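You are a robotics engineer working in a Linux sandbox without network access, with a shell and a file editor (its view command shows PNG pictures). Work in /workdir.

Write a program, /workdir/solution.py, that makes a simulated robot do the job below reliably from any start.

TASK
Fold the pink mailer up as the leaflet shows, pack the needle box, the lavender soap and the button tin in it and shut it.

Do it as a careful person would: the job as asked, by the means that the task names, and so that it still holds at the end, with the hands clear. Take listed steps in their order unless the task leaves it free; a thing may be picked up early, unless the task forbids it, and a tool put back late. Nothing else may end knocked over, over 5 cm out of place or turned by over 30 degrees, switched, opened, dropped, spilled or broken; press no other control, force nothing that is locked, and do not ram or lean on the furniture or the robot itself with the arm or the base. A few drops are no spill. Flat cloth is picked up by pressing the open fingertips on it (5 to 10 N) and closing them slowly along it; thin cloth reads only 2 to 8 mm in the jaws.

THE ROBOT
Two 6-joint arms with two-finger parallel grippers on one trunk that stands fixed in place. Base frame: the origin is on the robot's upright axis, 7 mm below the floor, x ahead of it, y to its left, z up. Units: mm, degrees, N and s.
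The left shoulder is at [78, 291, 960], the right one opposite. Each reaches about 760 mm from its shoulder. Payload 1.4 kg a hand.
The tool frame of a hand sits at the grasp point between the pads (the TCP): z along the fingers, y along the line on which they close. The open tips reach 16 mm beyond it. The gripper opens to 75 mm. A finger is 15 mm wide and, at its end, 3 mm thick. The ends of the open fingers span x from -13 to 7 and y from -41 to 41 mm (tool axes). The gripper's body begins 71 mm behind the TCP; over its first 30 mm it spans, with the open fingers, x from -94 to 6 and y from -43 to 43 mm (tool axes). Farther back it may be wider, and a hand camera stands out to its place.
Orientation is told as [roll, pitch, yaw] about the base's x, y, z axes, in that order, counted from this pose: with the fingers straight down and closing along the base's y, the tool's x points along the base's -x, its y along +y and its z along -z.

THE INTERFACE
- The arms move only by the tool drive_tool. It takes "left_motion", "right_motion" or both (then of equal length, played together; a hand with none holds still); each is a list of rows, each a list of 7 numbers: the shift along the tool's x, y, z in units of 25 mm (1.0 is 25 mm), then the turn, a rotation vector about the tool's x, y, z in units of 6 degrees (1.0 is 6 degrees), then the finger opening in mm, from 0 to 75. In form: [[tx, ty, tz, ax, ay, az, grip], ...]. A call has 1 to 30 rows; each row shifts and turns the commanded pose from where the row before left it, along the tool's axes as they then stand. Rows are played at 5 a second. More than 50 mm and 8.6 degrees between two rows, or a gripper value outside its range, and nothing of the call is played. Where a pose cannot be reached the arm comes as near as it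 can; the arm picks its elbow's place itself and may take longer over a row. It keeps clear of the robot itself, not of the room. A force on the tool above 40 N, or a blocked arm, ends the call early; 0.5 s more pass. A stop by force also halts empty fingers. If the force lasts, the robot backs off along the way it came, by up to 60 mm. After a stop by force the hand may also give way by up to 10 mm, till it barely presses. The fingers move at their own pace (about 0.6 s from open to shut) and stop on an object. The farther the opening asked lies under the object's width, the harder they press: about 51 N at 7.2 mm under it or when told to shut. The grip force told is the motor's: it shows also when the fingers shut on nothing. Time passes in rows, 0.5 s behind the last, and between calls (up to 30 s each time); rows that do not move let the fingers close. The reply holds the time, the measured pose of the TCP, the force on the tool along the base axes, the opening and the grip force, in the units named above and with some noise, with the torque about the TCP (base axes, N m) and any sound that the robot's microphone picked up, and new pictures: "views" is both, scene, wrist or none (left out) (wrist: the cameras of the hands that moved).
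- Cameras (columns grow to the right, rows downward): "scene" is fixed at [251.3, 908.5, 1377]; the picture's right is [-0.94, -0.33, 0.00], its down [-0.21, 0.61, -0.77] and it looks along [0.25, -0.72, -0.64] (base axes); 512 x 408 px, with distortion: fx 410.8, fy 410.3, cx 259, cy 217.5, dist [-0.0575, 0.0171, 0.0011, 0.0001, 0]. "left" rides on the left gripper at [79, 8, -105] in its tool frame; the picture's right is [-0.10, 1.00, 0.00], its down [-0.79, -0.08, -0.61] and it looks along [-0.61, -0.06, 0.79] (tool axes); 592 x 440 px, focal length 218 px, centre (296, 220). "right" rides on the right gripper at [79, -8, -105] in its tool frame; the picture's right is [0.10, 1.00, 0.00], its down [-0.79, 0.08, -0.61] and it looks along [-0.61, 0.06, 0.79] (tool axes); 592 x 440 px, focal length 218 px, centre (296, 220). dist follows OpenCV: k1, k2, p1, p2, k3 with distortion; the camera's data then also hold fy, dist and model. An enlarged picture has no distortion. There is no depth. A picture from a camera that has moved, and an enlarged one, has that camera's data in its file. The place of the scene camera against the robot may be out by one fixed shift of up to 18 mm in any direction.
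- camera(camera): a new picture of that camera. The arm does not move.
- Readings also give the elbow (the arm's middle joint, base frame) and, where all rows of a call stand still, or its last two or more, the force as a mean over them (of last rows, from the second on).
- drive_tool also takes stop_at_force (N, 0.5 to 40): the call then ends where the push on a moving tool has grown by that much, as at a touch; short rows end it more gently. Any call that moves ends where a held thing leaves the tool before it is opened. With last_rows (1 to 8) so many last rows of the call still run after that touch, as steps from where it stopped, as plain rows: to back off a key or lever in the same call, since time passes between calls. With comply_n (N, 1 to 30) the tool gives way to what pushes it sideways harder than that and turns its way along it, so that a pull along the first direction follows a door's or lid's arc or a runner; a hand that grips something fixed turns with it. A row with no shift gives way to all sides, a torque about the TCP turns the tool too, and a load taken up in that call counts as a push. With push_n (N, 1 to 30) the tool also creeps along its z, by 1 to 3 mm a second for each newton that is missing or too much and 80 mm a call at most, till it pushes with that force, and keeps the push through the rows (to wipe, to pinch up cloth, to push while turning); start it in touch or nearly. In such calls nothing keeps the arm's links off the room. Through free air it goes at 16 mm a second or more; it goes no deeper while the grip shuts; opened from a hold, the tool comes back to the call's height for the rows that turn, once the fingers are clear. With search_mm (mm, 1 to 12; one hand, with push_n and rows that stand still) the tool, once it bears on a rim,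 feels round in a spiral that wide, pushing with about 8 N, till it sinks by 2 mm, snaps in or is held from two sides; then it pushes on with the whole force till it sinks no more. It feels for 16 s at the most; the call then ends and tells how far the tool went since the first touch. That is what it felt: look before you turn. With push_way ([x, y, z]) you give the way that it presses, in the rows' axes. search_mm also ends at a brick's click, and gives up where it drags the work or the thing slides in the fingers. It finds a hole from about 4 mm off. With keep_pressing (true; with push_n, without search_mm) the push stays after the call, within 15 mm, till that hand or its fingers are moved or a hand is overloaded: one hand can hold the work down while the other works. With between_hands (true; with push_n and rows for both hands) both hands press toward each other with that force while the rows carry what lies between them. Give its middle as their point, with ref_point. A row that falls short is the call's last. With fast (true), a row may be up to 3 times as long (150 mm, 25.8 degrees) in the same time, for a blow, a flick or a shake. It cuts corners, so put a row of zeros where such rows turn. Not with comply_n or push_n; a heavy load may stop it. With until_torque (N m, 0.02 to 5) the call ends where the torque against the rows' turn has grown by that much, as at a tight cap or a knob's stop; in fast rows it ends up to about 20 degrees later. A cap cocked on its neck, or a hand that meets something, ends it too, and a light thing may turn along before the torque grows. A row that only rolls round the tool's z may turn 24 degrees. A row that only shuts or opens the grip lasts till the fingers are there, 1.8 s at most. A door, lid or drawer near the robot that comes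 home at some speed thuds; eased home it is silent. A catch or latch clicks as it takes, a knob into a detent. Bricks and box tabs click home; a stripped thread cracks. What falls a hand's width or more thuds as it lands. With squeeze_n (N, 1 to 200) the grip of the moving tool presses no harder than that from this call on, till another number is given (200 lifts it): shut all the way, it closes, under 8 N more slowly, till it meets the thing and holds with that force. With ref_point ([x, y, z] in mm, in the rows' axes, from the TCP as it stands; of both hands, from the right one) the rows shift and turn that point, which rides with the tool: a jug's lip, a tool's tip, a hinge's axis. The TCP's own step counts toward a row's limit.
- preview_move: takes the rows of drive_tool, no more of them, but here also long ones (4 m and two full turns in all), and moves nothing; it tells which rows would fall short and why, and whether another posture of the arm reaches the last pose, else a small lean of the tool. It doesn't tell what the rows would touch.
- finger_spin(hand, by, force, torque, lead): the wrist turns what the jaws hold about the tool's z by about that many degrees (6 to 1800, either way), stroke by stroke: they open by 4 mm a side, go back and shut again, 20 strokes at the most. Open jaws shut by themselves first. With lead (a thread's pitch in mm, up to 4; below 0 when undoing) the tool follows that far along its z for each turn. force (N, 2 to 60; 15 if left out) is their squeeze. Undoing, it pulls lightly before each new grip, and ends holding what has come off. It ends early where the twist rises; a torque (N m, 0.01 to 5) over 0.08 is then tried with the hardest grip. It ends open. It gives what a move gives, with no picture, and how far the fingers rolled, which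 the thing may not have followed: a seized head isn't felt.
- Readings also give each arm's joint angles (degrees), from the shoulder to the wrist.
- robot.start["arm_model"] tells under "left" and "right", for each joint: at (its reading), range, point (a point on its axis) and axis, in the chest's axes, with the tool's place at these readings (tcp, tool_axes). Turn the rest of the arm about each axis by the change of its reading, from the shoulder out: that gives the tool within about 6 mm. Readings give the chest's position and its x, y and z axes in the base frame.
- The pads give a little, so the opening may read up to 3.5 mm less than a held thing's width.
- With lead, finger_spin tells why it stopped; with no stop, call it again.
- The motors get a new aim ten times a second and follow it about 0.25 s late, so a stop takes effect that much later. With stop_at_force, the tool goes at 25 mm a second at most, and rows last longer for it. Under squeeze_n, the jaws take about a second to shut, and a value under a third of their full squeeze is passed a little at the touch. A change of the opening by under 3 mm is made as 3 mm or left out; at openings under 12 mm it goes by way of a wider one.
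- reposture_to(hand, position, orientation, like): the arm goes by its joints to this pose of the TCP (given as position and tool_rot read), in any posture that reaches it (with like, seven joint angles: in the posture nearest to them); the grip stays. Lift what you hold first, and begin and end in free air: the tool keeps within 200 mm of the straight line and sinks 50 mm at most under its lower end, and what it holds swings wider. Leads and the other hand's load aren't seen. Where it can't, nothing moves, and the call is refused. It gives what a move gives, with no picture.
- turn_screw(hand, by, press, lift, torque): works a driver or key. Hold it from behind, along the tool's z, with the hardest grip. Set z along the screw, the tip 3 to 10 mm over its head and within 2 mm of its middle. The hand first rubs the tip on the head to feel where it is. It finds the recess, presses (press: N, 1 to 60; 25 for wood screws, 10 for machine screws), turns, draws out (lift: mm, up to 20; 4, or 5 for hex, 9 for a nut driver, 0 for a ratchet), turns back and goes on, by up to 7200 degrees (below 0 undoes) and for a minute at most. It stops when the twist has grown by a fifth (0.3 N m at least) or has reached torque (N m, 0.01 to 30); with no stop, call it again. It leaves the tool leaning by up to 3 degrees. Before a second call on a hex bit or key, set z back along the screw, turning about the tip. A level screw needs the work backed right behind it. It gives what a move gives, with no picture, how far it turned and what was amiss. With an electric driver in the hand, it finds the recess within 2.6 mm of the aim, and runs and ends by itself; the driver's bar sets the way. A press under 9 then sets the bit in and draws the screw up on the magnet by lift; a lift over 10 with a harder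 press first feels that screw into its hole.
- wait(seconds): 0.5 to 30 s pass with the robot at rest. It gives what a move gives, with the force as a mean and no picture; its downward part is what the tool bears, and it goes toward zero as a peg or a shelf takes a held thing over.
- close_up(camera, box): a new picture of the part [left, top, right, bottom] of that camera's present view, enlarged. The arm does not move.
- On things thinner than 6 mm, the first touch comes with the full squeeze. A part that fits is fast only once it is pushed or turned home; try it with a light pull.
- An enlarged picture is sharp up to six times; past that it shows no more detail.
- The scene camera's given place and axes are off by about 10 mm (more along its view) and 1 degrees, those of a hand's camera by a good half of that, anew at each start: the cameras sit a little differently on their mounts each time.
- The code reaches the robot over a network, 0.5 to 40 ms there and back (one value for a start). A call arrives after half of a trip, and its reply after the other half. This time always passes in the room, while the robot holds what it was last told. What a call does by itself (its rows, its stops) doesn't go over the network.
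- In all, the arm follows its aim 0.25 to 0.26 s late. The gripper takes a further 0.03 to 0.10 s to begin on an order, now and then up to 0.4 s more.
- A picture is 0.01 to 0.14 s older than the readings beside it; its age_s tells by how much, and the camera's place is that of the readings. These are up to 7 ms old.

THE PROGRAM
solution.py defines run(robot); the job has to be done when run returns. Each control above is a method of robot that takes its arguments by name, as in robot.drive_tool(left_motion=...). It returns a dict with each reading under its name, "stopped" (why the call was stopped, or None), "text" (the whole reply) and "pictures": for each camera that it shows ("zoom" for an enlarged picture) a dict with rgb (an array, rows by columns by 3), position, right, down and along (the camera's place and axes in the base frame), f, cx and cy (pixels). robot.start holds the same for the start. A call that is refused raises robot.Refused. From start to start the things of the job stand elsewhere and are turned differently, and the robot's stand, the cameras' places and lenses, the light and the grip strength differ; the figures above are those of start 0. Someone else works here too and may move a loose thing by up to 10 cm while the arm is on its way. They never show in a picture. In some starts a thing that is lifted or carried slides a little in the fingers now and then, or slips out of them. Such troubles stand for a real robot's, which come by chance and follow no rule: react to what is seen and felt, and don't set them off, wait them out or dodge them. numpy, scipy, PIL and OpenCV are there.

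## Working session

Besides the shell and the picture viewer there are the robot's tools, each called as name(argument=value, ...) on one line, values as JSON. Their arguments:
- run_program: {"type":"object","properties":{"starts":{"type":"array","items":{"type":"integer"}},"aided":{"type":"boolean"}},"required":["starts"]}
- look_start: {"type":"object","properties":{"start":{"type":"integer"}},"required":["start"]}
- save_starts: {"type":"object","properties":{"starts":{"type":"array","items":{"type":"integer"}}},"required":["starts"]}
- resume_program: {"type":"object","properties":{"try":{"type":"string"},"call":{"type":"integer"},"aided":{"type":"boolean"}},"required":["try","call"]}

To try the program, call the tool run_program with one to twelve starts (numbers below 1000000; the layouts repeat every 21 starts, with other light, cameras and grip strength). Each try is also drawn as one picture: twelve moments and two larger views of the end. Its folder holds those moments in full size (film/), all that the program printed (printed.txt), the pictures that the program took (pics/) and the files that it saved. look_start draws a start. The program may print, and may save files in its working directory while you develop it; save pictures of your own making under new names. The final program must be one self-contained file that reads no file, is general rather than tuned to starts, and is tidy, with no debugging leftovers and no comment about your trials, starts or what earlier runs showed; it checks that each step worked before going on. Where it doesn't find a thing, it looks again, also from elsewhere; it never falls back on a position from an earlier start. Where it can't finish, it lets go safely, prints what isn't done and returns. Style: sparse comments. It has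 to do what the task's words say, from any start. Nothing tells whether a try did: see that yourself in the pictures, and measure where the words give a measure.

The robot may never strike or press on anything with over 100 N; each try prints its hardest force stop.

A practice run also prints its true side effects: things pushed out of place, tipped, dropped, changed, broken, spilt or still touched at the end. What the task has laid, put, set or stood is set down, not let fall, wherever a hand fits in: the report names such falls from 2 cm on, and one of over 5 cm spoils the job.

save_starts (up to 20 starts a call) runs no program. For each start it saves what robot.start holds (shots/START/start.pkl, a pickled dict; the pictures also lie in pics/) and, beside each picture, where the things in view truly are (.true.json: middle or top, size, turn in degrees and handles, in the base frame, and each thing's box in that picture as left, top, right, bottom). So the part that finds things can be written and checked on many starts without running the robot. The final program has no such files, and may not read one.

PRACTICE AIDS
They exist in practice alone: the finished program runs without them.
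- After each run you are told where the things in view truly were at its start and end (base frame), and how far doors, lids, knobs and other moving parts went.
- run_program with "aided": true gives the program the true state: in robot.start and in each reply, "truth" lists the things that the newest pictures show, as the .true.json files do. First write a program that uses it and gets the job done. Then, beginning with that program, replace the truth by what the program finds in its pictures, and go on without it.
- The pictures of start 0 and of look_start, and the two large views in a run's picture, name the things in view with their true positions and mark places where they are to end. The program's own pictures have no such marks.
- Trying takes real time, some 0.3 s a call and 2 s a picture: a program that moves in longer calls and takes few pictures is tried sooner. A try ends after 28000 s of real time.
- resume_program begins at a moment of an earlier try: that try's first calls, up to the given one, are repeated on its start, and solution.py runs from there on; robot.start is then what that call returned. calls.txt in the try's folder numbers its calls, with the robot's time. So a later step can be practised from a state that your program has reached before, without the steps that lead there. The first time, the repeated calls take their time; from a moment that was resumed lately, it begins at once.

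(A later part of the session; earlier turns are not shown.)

View /workdir/v/a.png

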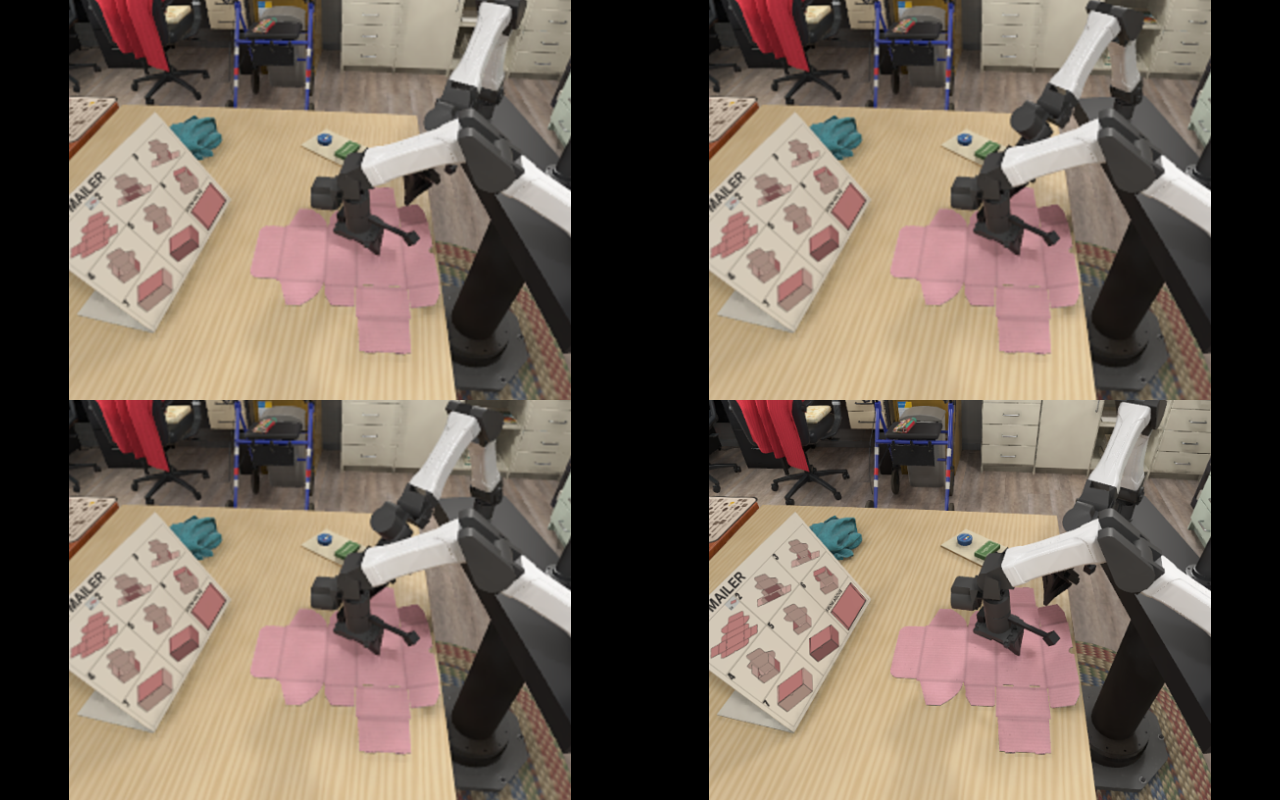

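```bash
cd /workdir && python3 - <<'E'
s=open('exp/e15.py').read()
a=s.index("    def arc(a,**k)")
s='''def run(robot):
    rig,H,m=resume(robot,'021_start19/a');L,R=rig.arms
'''+s[a:s.index("    H.follow(arm,path[:2])")]+'''    pl=arm.plan(H.travel(arm,path[0]['q'],0)+path[:2]);rows=[x['row'] for x in pl]
    for x in pl: print(solve('right',*x['command'])[0],x['command'][0])
    if DRY: return
    t=time.time();r=robot.preview_move(right_motion=rows);print(time.time()-t,{k:v for k,v in r.items() if k not in('truth',)})
    r=robot.drive_tool(right_motion=rows);print(r['text'],r.keys())
'''
open('exp/e16.py','w').write(s)
E
./build.sh exp/e16.py && python3 exp/dry.py 2>&1 | tail -20
```

```text
[38.4 27.1 97.  21.   9.1 16.4] [417.1  35.2 877.5]
[41.3 28.  98.9 17.   6.  16.2] [410.   48.8 864.7]
[ 44.2  29.  100.7  13.1   2.9  16. ] [401.8  61.8 852.6]
[ 47.1  30.  102.6   9.1  -0.2  15.9] [392.7  74.2 841.2]
[ 50.   30.9 104.4   5.2  -3.3  15.7] [382.6  85.7 830.7]
[ 52.9  31.9 106.2   1.2  -6.5  15.5] [371.6  96.5 820.9]
[ 55.8  32.8 108.1  -2.7  -9.6  15.3] [359.7 106.4 811.9]
[ 58.7  33.8 109.9  -6.6 -12.8  15.1] [347.  115.2 803.7]
[ 61.6  34.7 111.7 -10.6 -15.9  14.9] [333.7 123.1 796.2]
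[ 64.5  35.7 113.6 -14.5 -19.   14.7] [319.7 129.8 789.6]
[ 67.4  36.7 115.4 -18.4 -22.2  14.5] [305.2 135.4 783.6]
[ 67.6  37.9 111.7 -12.6 -22.5  11.9] [306.2 134.4 779.6]
[ 67.7  39.  109.8  -8.7 -22.8   9.3] [305.2 128.8 772.1]
[ 67.9  40.2 107.8  -4.8 -23.1   6.6] [304.2 123.  765.3]
[ 68.1  41.4 105.8  -1.  -23.4   4. ] [303.1 116.8 759.3]
[ 68.1  41.4 105.8  -1.  -23.4   4. ] [303.1 116.8 759.3]
[ 66.4  42.2 105.4  -3.3 -21.3   3.2] [314.5 121.9 758. ]
[ 65.4  42.9 104.9  -3.9 -20.7   2.3] [322.  120.9 755.2]
[ 64.5  43.7 104.4  -4.5 -20.2   1.5] [329.4 120.  752.4]
dry ok, sim time 5
```

resume_program(try="runs/021_start19", call=72, aided=true)

```text
start 19: the program ran to its end; ended at 189 s after 4 calls; force stops 0; side effects: swap box is still touched; picture: runs/022_start19/film.png
truly, at the start (base frame, mm): pink mailer middle [446.0, 123.0, 751.0], turned -93.0 degrees; needle box middle [478.0, -289.0, 766.0], turned 49.0 degrees; pink mailer inside top [450.0, 123.0, 753.0], turned -93.0 degrees; lavender soap middle [411.0, -222.0, 766.0], turned 40.0 degrees; button tin middle [545.0, -357.0, 766.0], turned 45.0 degrees; pink mailer right front ear middle [349.0, 8.0, 751.0], turned to -0.0 degrees (shut 90.0, open 0.0); pink mailer front wall middle [353.0, 128.0, 751.0], turned to 0.0 degrees (shut 90.0, open 0.0); pink mailer right outer wall middle [439.0, -11.0, 751.0], turned to -0.0 degrees (shut 90.0, open 0.0); pink mailer left front ear middle [360.0, 248.0, 751.0], turned to -0.0 degrees (shut 90.0, open 0.0); pink mailer right wall top middle [438.0, -51.0, 751.0], turned to 0.0 degrees (shut 90.0, open 0.0); pink mailer right inner wall middle [436.0, -90.0, 751.0], turned to 0.0 degrees (shut 90.0, open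 0.0); pink mailer left outer wall middle [452.0, 258.0, 751.0], turned to -0.0 degrees (shut 90.0, open 0.0); pink mailer right back ear middle [532.0, -1.0, 751.0], turned to 0.0 degrees (shut 90.0, open 0.0); pink mailer back wall middle [539.0, 119.0, 751.0], turned to -0.0 degrees (shut 90.0, open 0.0); pink mailer left wall top middle [454.0, 298.0, 751.0], turned to 0.0 degrees (shut 90.0, open 0.0); pink mailer left back ear middle [543.0, 239.0, 751.0], turned to 0.0 degrees (shut 90.0, open 0.0)
truly, at the end (base frame, mm): pink mailer middle [452.0, 131.0, 751.0], turned -98.0 degrees; needle box middle [478.0, -289.0, 766.0], turned 49.0 degrees; pink mailer inside top [456.0, 130.0, 753.0], turned -98.0 degrees; button tin middle [545.0, -357.0, 766.0], turned 45.0 degrees; pink mailer right front ear middle [351.0, 27.0, 775.0], turned to 30.7 degrees (shut 90.0, open 0.0); pink mailer back wall middle [544.0, 118.0, 751.0], turned to 0.0 degrees (shut 90.0, open 0.0); pink mailer front wall middle [362.0, 143.0, 763.0], turned to 18.3 degrees (shut 90.0, open 0.0); pink mailer left outer wall middle [471.0, 264.0, 751.0], turned to 0.0 degrees (shut 90.0, open 0.0); pink mailer right outer wall middle [434.0, -3.0, 751.0], turned to -0.0 degrees (shut 90.0, open 0.0); pink mailer left back ear middle [559.0, 237.0, 751.0], turned to 0.1 degrees (shut 90.0, open 0.0); pink mailer left front ear middle [380.0, 262.0, 762.0], turned to 0.0 degrees (shut 90.0, open 0.0); pink mailer right back ear middle [526.0, -1.0, 751.0], turned to 0.0 degrees (shut 90.0, open 0.0); pink mailer right wall top middle [428.0, -43.0, 751.0], turned to 0.1 degrees (shut 90.0, open 0.0); pink mailer left wall top middle [476.0, 304.0, 751.0], turned to -0.0 degrees (shut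 90.0, open 0.0); pink mailer lid middle [635.0, 105.0, 751.0], turned to -0.0 degrees (shut 90.0, open 0.0); pink mailer right inner wall middle [423.0, -81.0, 752.0], turned to -0.0 degrees (shut 90.0, open 0.0)
truly, parts that move: pink mailer right front ear turns from 90 (shut) to 0 (open) degrees: -0 at the start, -0 to 50.2 on the way, 30.7 at the end; pink mailer front wall turns from 90 (shut) to 0 (open) degrees: 0 at the start, 0 to 42.1 on the way, 18.3 at the end; pink mailer right outer wall turns from 90 (shut) to 0 (open) degrees: -0 at the start, -0.2 to -0 on the way, -0 at the end; pink mailer left front ear turns from 90 (shut) to 0 (open) degrees: -0 at the start, -0 to -0 on the way, 0 at the end; pink mailer right wall top turns from 90 (shut) to 0 (open) degrees: 0 at the start, 0 to 0.1 on the way, 0.1 at the end; pink mailer right inner wall turns from 90 (shut) to 0 (open) degrees: 0 at the start, 0 to 0 on the way, -0 at the end; pink mailer left outer wall turns from 90 (shut) to 0 (open) degrees: -0 at the start, -0 to -0 on the way, 0 at the end; pink mailer right back ear turns from 90 (shut) to 0 (open) degrees: 0 at the start, 0 to 0 on the way, 0 at the end

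[ 61.6  34.7 111.7 -10.6 -15.9  14.9] [333.7 123.1 796.2]
[ 64.5  35.7 113.6 -14.5 -19.   14.7] [319.7 129.8 789.6]
[ 67.4  36.7 115.4 -18.4 -22.2  14.5] [305.2 135.4 783.6]
[ 67.6  37.9 111.7 -12.6 -22.5  11.9] [306.2 134.4 779.6]
[ 67.7  39.  109.8  -8.7 -22.8   9.3] [305.2 128.8 772.1]
[ 67.9  40.2 107.8  -4.8 -23.1   6.6] [304.2 123.  765.3]
[ 68.1  41.4 105.8  -1.  -23.4   4. ] [303.1 116.8 759.3]
[ 68.1  41.4 105.8  -1.  -23.4   4. ] [303.1 116.8 759.3]
[ 66.4  42.2 105.4  -3.3 -21.3   3.2] [314.5 121.9 758. ]
[ 65.4  42.9 104.9  -3.9 -20.7   2.3] [322.  120.9 755.2]
[ 64.5  43.7 104.4  -4.5 -20.2   1.5] [329.4 120.  752.4]
0.7501466274261475 {'stopped': None, 'text': 'right hand would fall short: row 17, 18, 19, 20, 21, 22, 23, 24, 25, 26 (row 17: the arm would meet the other arm; short by 18.0 mm and 3.0 degrees; another posture of the arm reaches the last pose)', 'right hand would fall short': 'row 17, 18, 19, 20, 21, 22, 23, 24, 25, 26 (row 17: the arm would meet the other arm; short by 18.0 mm and 3.0 degrees; another posture of the arm reaches the last pose)', 'pictures': {}}
t: 188.6
left_position: [458.4, 134.3, 767.1]
left_tool_rot: [-8.7, 5.0, -40.4]
left_contact_force: [-1.6, 2.3, 25.2]
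left_ft_torque: [-0.11, -0.09, 0.04]
left_width: 0.0
left_finger_force: 44.7
left_joint angles: [21.9, 66.0, 0.0, 53.1, 68.4, 83.4, -18.6]
left_elbow: [302.0, 202.9, 1067.2]
right_position: [373.0, 79.8, 855.1]
right_tool_rot: [11.7, -37.9, 28.5]
right_contact_force: [0.9, 1.3, 2.7]
right_ft_torque: [-0.04, 0.09, 0.0]
right_width: 0.0
right_finger_force: 43.7
right_joint angles: [49.6, 29.7, 0.0, 102.8, 8.1, 91.6, 16.5]
right_elbow: [157.9, -184.8, 1189.0]
right hand out of reach, approached as far as the arm can: row 16 (row 16: the arm would meet the other arm; short by 4.0 mm and 1.0 degrees)
right joints allow a turn about the tool's z of: [100.0, 0.0]
chest position: [-0.4, -0.2, 960.0]
chest axes: [[1.0, 0.0, 0.0004], [0.0, 1.0, 0.0001], [-0.0004, -0.0001, 1.0]] dict_keys(['stopped', 'text', 't', 'left_position', 'left_tool_rot', 'left_contact_force', 'left_ft_torque', 'left_width', 'left_finger_force', 'left_joint angles', 'left_elbow', 'right_position', 'right_tool_rot', 'right_contact_force', 'right_ft_torque', 'right_width', 'right_finger_force', 'right_joint angles', 'right_elbow', 'right hand out of reach, approached as far as the arm can', "right joints allow a turn about the tool's z of", 'chest position', 'chest axes', 'truth', 'pictures'])
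```

```bash
cd /workdir
cat > exp/e16.py <<'E'
import re
def run(robot):
    rig,H,m=resume(robot,'021_start19/a');L,R=rig.arms;H.let_go();rng=np.random.default_rng(1);log=[]
    def gap(q,B): return (distance.cdist(balls('right',q,0),B)-BALL_RADIUS-BALL_RADIUS[:,None]).min()
    def plate(q,B=None): return (box_distance(balls('right',q,0),*PLATE)-BALL_RADIUS).min()
    for k,(qL,qR) in enumerate((([-30,30,90,60,0,0],[0,20,100,50,0,0]),([-50,35,90,30,0,90],[0,20,100,50,0,0]),([-30,30,90,50,-20,-80],[0,20,100,50,0,0]),([25,5,95,70,0,0],[30,20,100,50,0,0]))):
        for a,q in((R,qR),(L,qL)): rig.move(a,*H.travel(a,vec(*q),0))
        qL=solve('left',*L.command)[0];B=balls('left',qL,0);q0=solve('right',*R.command)[0];f=plate if k==3 else gap;n=0
        while n<30:
            q1=rng.uniform([10,10,50,-30,-50,-100],[95,70,150,85,50,100])
            if f(q1,B)>-15: continue
            Q=np.linspace(q0,q1,150);g=np.array([f(q,B) for q in Q]);i,j=(g<75).argmax(),(g<-15).argmax()
            if k<3 and min(map(plate,Q[:j]))<40 or i<3: continue
            Q=np.vstack([np.linspace(q0,Q[i],6)[1:],np.linspace(Q[i],Q[j],26)[1:]]);rows=[];p,A=R.command;n+=1
            for p2,A2 in zip(*chain('right',Q)[:2]):
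                rows.append([*(A.T@(p2-A2@TIP-p+A@TIP)/25).tolist(),*(turn_of(A.T@A2)/6).tolist(),0]);p,A=p2,A2
            if DRY: continue
            t=robot.preview_move(right_motion=rows)['text'];log.append((k,qL,Q,t))
    pickle.dump(log,open('log.pkl','wb'))
E
./build.sh exp/e16.py && python3 exp/dry.py 2>&1 | tail -3
```

```text
dry ok, sim time 30
```

resume_program(try="runs/021_start19", call=72)

```text
start 19: the program ran to its end; ended at 211 s after 130 calls; force stops 0; side effects: none; picture: runs/023_start19/film.png
truly, at the start (base frame, mm): pink mailer middle [446.0, 123.0, 751.0], turned -93.0 degrees; needle box middle [478.0, -289.0, 766.0], turned 49.0 degrees; pink mailer inside top [450.0, 123.0, 753.0], turned -93.0 degrees; lavender soap middle [411.0, -222.0, 766.0], turned 40.0 degrees; button tin middle [545.0, -357.0, 766.0], turned 45.0 degrees; pink mailer right front ear middle [349.0, 8.0, 751.0], turned to -0.0 degrees (shut 90.0, open 0.0); pink mailer front wall middle [353.0, 128.0, 751.0], turned to 0.0 degrees (shut 90.0, open 0.0); pink mailer right outer wall middle [439.0, -11.0, 751.0], turned to -0.0 degrees (shut 90.0, open 0.0); pink mailer left front ear middle [360.0, 248.0, 751.0], turned to -0.0 degrees (shut 90.0, open 0.0); pink mailer right wall top middle [438.0, -51.0, 751.0], turned to 0.0 degrees (shut 90.0, open 0.0); pink mailer right inner wall middle [436.0, -90.0, 751.0], turned to 0.0 degrees (shut 90.0, open 0.0); pink mailer left outer wall middle [452.0, 258.0, 751.0], turned to -0.0 degrees (shut 90.0, open 0.0); pink mailer right back ear middle [532.0, -1.0, 751.0], turned to 0.0 degrees (shut 90.0, open 0.0); pink mailer back wall middle [539.0, 119.0, 751.0], turned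 to -0.0 degrees (shut 90.0, open 0.0); pink mailer left wall top middle [454.0, 298.0, 751.0], turned to 0.0 degrees (shut 90.0, open 0.0); pink mailer left back ear middle [543.0, 239.0, 751.0], turned to 0.0 degrees (shut 90.0, open 0.0)
truly, at the end (base frame, mm): pink mailer middle [452.0, 131.0, 751.0], turned -98.0 degrees; needle box middle [478.0, -289.0, 766.0], turned 49.0 degrees; pink mailer inside top [456.0, 130.0, 753.0], turned -98.0 degrees; lavender soap middle [411.0, -222.0, 766.0], turned 40.0 degrees; button tin middle [545.0, -357.0, 766.0], turned 45.0 degrees; pink mailer right inner wall middle [423.0, -81.0, 752.0], turned to 0.0 degrees (shut 90.0, open 0.0); pink mailer right wall top middle [428.0, -43.0, 751.0], turned to 0.1 degrees (shut 90.0, open 0.0); pink mailer right front ear middle [351.0, 27.0, 775.0], turned to 30.7 degrees (shut 90.0, open 0.0); pink mailer right outer wall middle [434.0, -3.0, 751.0], turned to 0.0 degrees (shut 90.0, open 0.0); pink mailer right back ear middle [526.0, -1.0, 751.0], turned to 0.0 degrees (shut 90.0, open 0.0); narrow cream board middle [478.0, -289.0, 754.0], turned 45.0 degrees; pink mailer front wall middle [362.0, 143.0, 763.0], turned to 18.3 degrees (shut 90.0, open 0.0); pink mailer left front ear middle [380.0, 262.0, 762.0], turned to 0.0 degrees (shut 90.0, open 0.0); pink mailer left inner wall middle [482.0, 343.0, 751.0], turned to -0.0 degrees (shut 90.0, open 0.0); pink mailer right lid wing middle [619.0, -8.0, 751.0], turned to 0.0 degrees (shut 90.0, open 0.0); pink mailer left wall top middle [476.0, 304.0, 751.0], turned to -0.0 degrees (shut 90.0, open 0.0)
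truly, parts that move: pink mailer right front ear turns from 90 (shut) to 0 (open) degrees: -0 at the start, -0 to 30.7 on the way, 30.7 at the end; pink mailer front wall turns from 90 (shut) to 0 (open) degrees: 0 at the start, 0 to 18.3 on the way, 18.3 at the end; pink mailer right outer wall turns from 90 (shut) to 0 (open) degrees: -0 at the start, -0 to -0 on the way, 0 at the end; pink mailer left front ear turns from 90 (shut) to 0 (open) degrees: -0 at the start, -0 to -0 on the way, 0 at the end; pink mailer right wall top turns from 90 (shut) to 0 (open) degrees: 0 at the start, 0 to 0.1 on the way, 0.1 at the end; pink mailer right inner wall turns from 90 (shut) to 0 (open) degrees: 0 at the start, 0 to 0 on the way, 0 at the end; pink mailer left outer wall turns from 90 (shut) to 0 (open) degrees: -0 at the start, -0 to -0 on the way, 0 at the end; pink mailer right back ear turns from 90 (shut) to 0 (open) degrees: 0 at the start, 0 to 0 on the way, 0 at the end
```

```bash
cd /workdir && ls && wc -l src/* exp/* && cat src/10_base.py src/20_arm.py
```

```text
__pycache__
build.sh
exp
mont.py
pics
runs
shots
solution.py
src
start0
topv.py
v
  131 src/10_base.py
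  148 src/20_arm.py
  149 src/30_model.py
  241 src/40_vision.py
  155 src/45_plan.py
   57 src/50_survey.py
   86 src/60_work.py
   41 exp/an8.py
   18 exp/an9.py
   46 exp/ctl0.py
   69 exp/dbg.py
   28 exp/dry.py
   20 exp/e1.py
   24 exp/e10.py
   36 exp/e11.py
   18 exp/e12.py
   15 exp/e13.py
   31 exp/e14.py
   22 exp/e15.py
   19 exp/e16.py
   21 exp/e2.py
   20 exp/e3.py
   17 exp/e4.py
   12 exp/e5.py
   17 exp/e6.py
   23 exp/e7.py
   28 exp/e8.py
   30 exp/e9.py
   31 exp/fit0.py
   32 exp/kin0.py
   70 exp/lib0.py
   11 exp/off.py
 1666 total
"""Fold the pink mailer, pack the three things in it and shut it.

Lengths are in mm, angles in degrees, forces in N. The mailer's own axes are u (along its
length), v (from the front wall to the lid) and w (up), counted from the middle of its floor.
"""
import itertools

import cv2
import numpy as np
from scipy import ndimage
from scipy.spatial import distance
from scipy.spatial.transform import Rotation


class Trouble(Exception):
    """A step did not work."""


def vec(*values):
    return np.array(values, float)


X, Y, Z = np.eye(3)
DOWN = np.diag([-1.0, 1.0, -1.0])


def cos(angle):
    return np.cos(np.radians(angle))


def sin(angle):
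    return np.sin(np.radians(angle))


def unit(v):
    return v / max(np.linalg.norm(v), 1e-9)


def heading(angle):
    return vec(cos(angle), sin(angle), 0)


def bearing(v):
    return np.degrees(np.arctan2(v[1], v[0]))


def wrap(angle):
    return (angle + 180) % 360 - 180


def turn(vector):
    """The matrix of a rotation vector."""
    return cv2.Rodrigues(np.radians(np.asarray(vector, float)))[0]


def turn_of(matrix):
    return Rotation.from_matrix(matrix).as_rotvec(degrees=True)


def spin(axis, angles):
    """The matrices of turns about one axis."""
    x, y, z = axis
    twist, angles = np.array([[0, -z, y], [z, 0, -x], [-y, x, 0]]), np.radians(angles)[..., None, None]
    return np.eye(3) + np.sin(angles) * twist + (1 - np.cos(angles)) * (twist @ twist)


def angle_to(ways, way):
    return np.degrees(np.arccos(np.clip(ways @ unit(way), -1, 1)))


def attitude(fingers, camera_side):
    """Tool axes with the fingers along one way and the camera toward another."""
    z = unit(fingers)
    x = unit(camera_side - z * (camera_side @ z))
    return np.stack([x, np.cross(z, x), z], 1)


# ---------------------------------------------------------------- kinematics

SHOULDER = {'left': vec(60, 300, 960), 'right': vec(60, -300, 960)}
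UPPER_ARM, FOREARM, WRIST = 264.0, np.hypot(60, 245), 74.0
TIP = vec(-2, 0, 16)
WRIST_TO_TIP = vec(44, 0, 166.5) + TIP
JOINT_LOW = vec(-148, -88, 2, -88, -88, -118)
JOINT_HIGH = vec(148, 118, 175, 88, 88, 118)
LINK_WEIGHTS = vec(0, 31, 9, 4, 4.1, 0)


def chain(side, q):
    """The fingertips' place, the tool's axes and each joint's (point, axis), for one posture or many."""
    q = np.moveaxis(q, -1, 0)
    axes = spin(Z, q[0])
    point = SHOULDER[side] + 20 * axes[..., 0]
    joints = [(SHOULDER[side], Z)]
    for angle, link in zip(q[1:4], (UPPER_ARM * Z, vec(-60, 0, 245), WRIST * Z)):
        joints.append((point, axes[..., 1]))
        axes = axes @ spin(Y, angle)
        point = point + axes @ link
    joints.append((point, -axes[..., 0]))
    axes = axes @ spin(-X, q[4]) @ spin(Z, q[5])
    joints.append((point, axes[..., 2]))
    return point + axes @ WRIST_TO_TIP, axes, joints


def solve(side, tip, axes):
    """Joint angles for one pose or many, and the degrees left to the nearest limit (below 0: out of reach)."""
    x, y, z = np.moveaxis(tip - axes @ WRIST_TO_TIP - SHOULDER[side], -1, 0)
    swing = np.arctan2(y, x)
    axes = spin(-Z, np.degrees(swing)) @ axes
    pitch = np.arctan2(axes[..., 0, 2], axes[..., 2, 2]) % (2 * np.pi)
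    r, h = np.hypot(x, y) - 20 - WRIST * np.sin(pitch), z - WRIST * np.cos(pitch)
    stretch = (r * r + h * h - UPPER_ARM ** 2 - FOREARM ** 2) / (2 * UPPER_ARM * FOREARM)
    bend = np.arccos(np.clip(stretch, -1, 1))
    lift = np.arctan2(r, h) - np.arctan2(FOREARM * np.sin(bend), UPPER_ARM + FOREARM * np.cos(bend))
    elbow = bend + np.arctan2(60, 245)
    axes = spin(-Y, np.degrees(pitch)) @ axes
    sway, roll = np.arctan2(axes[..., 1, 2], axes[..., 2, 2]), np.arctan2(-axes[..., 0, 1], axes[..., 0, 0])
    q = np.degrees(np.stack([swing, lift, elbow, pitch - lift - elbow, sway, roll], -1))
    slack = np.degrees(bend) - 12 - 100 * np.maximum(stretch - 1, 0)
    return q, np.minimum(np.minimum(q - JOINT_LOW, JOINT_HIGH - q).min(-1), slack)


def torques(side, q, push):
    """The joints' torques (N m) that press with the fingertips, and those that bear the arm's weight."""
    tip, axes, joints = chain(side, q)
    points, ways = np.array(joints).transpose(1, 0, 2)
    links = np.array([0 * Z, *np.diff(points[1:5], axis=0), 100 * axes[:, 2], 0 * Z]) * LINK_WEIGHTS[:, None]
    beyond = np.cumsum(links[::-1], 0)[::-1]
    return (np.cross(tip - points, push) * ways).sum(1) / 1000, (np.cross(beyond, Z) * ways).sum(1) / 1000


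# ---------------------------------------------------------------- arms

STIFFNESS = vec(80, 80, 80, 10, 10, 10)
TYPICAL_LAG, GEAR_LOSS = vec(0.37, 0.65, 0.6, 0.52, 0.7, 0.6), 0.16
TIP_MARKS = np.array([[3.0, -38.7, 14.5], [3.0, 38.7, 14.5]])


class Arm:
    """One arm. Its poses are true poses of the fingertips: joint offsets and friction are made up for."""

    def __init__(self, side, reply):
        self.side = side
        self.offsets = np.zeros(6)
        self.mount = np.zeros(6)
        self.lag, self.sag = TYPICAL_LAG.copy(), np.zeros(6)
        self.read(reply)
        self.grip = self.width
        self.restart()

    def read(self, reply):
        axes = Rotation.from_euler('xyz', reply[self.side + '_tool_rot'], degrees=True).as_matrix() @ DOWN
        self.reading = np.array(reply[self.side + '_position'], float) + axes @ TIP, axes
        self.q = solve(self.side, *self.reading)[0]
        self.felt = np.array(reply[self.side + '_contact_force'], float)
        self.width = float(reply[self.side + '_width'])

    def restart(self):
        self.command = self.reading
        self.aim = self.pose
        self.push, self.way, self.trim = np.zeros(3), np.zeros(6), np.zeros(6)

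    @property
    def pose(self):
        return chain(self.side, self.q + self.offsets)[:2]

    @property
    def tip(self):
        return self.pose[0]

    def joints_for(self, tip, axes):
        q, slack = solve(self.side, tip, axes)
        q = q - self.offsets
        return q, np.minimum(slack + 2, np.minimum(q - JOINT_LOW, JOINT_HIGH - q).min(-1))

    def slack(self, tip, axes):
        return self.joints_for(tip, axes)[1]

    def plan(self, path):
        """One state for each row along waypoints that may name at, axes, push, grip, step and rows."""
        (tip, axes), push, grip, way, trim = self.aim, self.push, self.grip, self.way, self.trim
        last, command, states = self.joints_for(tip, axes)[0], self.command, []
        for point in path:
            shift, swing = point.get('at', tip) - tip, turn_of(axes.T @ point.get('axes', axes))
            more, grip = point.get('push', push) - push, point.get('grip', grip)
            count = int(np.ceil(max(point.get('rows', 1), np.linalg.norm(shift) / point.get('step', 25),
                                    np.linalg.norm(swing) / 7.5)))
            for _ in range(count):
                tip, axes, push = tip + shift / count, axes @ turn(swing / count), push + more / count
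                q, slack = self.joints_for(tip, axes)
                way = np.clip(way + (q - last) / 0.12, -1, 1)
                trim, last = trim * np.exp(-abs(q - last) / 2), q
                press, weight = np.degrees(torques(self.side, q, push) / STIFFNESS)
                target = q + (self.lag + GEAR_LOSS * abs(press + weight)) * way + self.sag + trim + press
                if slack < 0:
                    raise Trouble(f'the {self.side} hand does not reach {tip.round()}')
                target = np.clip(target, np.maximum(JOINT_LOW + 0.7, [-180, -180, 20, -180, -180, -180]),
                                 JOINT_HIGH - 0.7)
                for row, command in rows_between(command, chain(self.side, target)[:2]):
                    states.append(dict(row=row + [float(grip)], command=command, aim=(tip, axes),
                                       push=push, grip=grip, way=way, trim=trim))
        return states

    def adopt(self, state):
        for name in ('command', 'aim', 'push', 'grip', 'way', 'trim'):
            setattr(self, name, state[name])

    def nudge(self):
        """Lean on the joints that stuck short of the aim."""
        error = self.joints_for(*self.aim)[0] - self.q
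        off = abs(error) > vec(0.08, 0.08, 0.1, 0.15, 0.2, 0.5)
        leaning = np.sign(error) * self.way > 0.9
        self.trim = np.where(off, np.where(leaning, np.clip(self.trim + 0.7 * error, -1, 1), 0), self.trim)
        self.way = np.where(off, np.sign(error), self.way)


def rows_between(start, end):
    tcp, axes = start[0] - start[1] @ TIP, start[1]
    shift, swing = end[0] - end[1] @ TIP - tcp, turn_of(axes.T @ end[1])
    count = int(max(np.linalg.norm(shift) / 49, np.linalg.norm(swing) / 8.4)) + 1
    for _ in range(count):
        row = [*(axes.T @ shift / count / 25).tolist(), *(swing / count / 6).tolist()]
        tcp, axes = tcp + shift / count, axes @ turn(swing / count)
        yield row, (tcp + axes @ TIP, axes)


class Rig:
    """The robot: both arms and the cameras."""

    def __init__(self, robot):
        self.robot = robot
        self.left, self.right = self.arms = Arm('left', robot.start), Arm('right', robot.start)
        self.scene_mount = np.zeros(6)
        self.reply = robot.start

    def other(self, arm):
        return self.right if arm is self.left else self.left

    def take(self, reply):
        self.reply = reply
        for arm in self.arms:
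            arm.read(reply)

    def move(self, arm, *path, **options):
        self.move_together({arm: path}, **options)

    def move_together(self, paths, **options):
        plans = {arm: arm.plan(path) for arm, path in paths.items()}
        length = max(len(plan) for plan in plans.values())
        for plan in plans.values():
            plan += [dict(plan[-1], row=[0.0] * 6 + plan[-1]['row'][6:])] * (length - len(plan))
        for first in range(0, length, 30):
            motion = {arm.side + '_motion': [state['row'] for state in plan[first:first + 30]]
                      for arm, plan in plans.items()}
            self.take(self.robot.drive_tool(**motion, **options))
            for arm, plan in plans.items():
                arm.adopt(plan[first:first + 30][-1])
            if self.reply['stopped']:
                for arm in plans:
                    arm.restart()
                raise Trouble(self.reply['stopped'])

    def settle(self, arm, within=1.2, tries=3):
        for _ in range(tries):
            if np.linalg.norm(arm.tip - arm.aim[0]) < within:
                return
            arm.nudge()
            self.move(arm, {})

    def view(self, arm=None, box=None):
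        """A new picture from a hand's camera, or else from the scene camera."""
        name = arm.side if arm else 'scene'
        if box is None:
            picture = self.robot.camera(camera=name)['pictures'][name]
        else:
            picture = self.robot.close_up(camera=name, box=[int(edge) for edge in box])['pictures']['zoom']
        return View(picture, self, arm)
```

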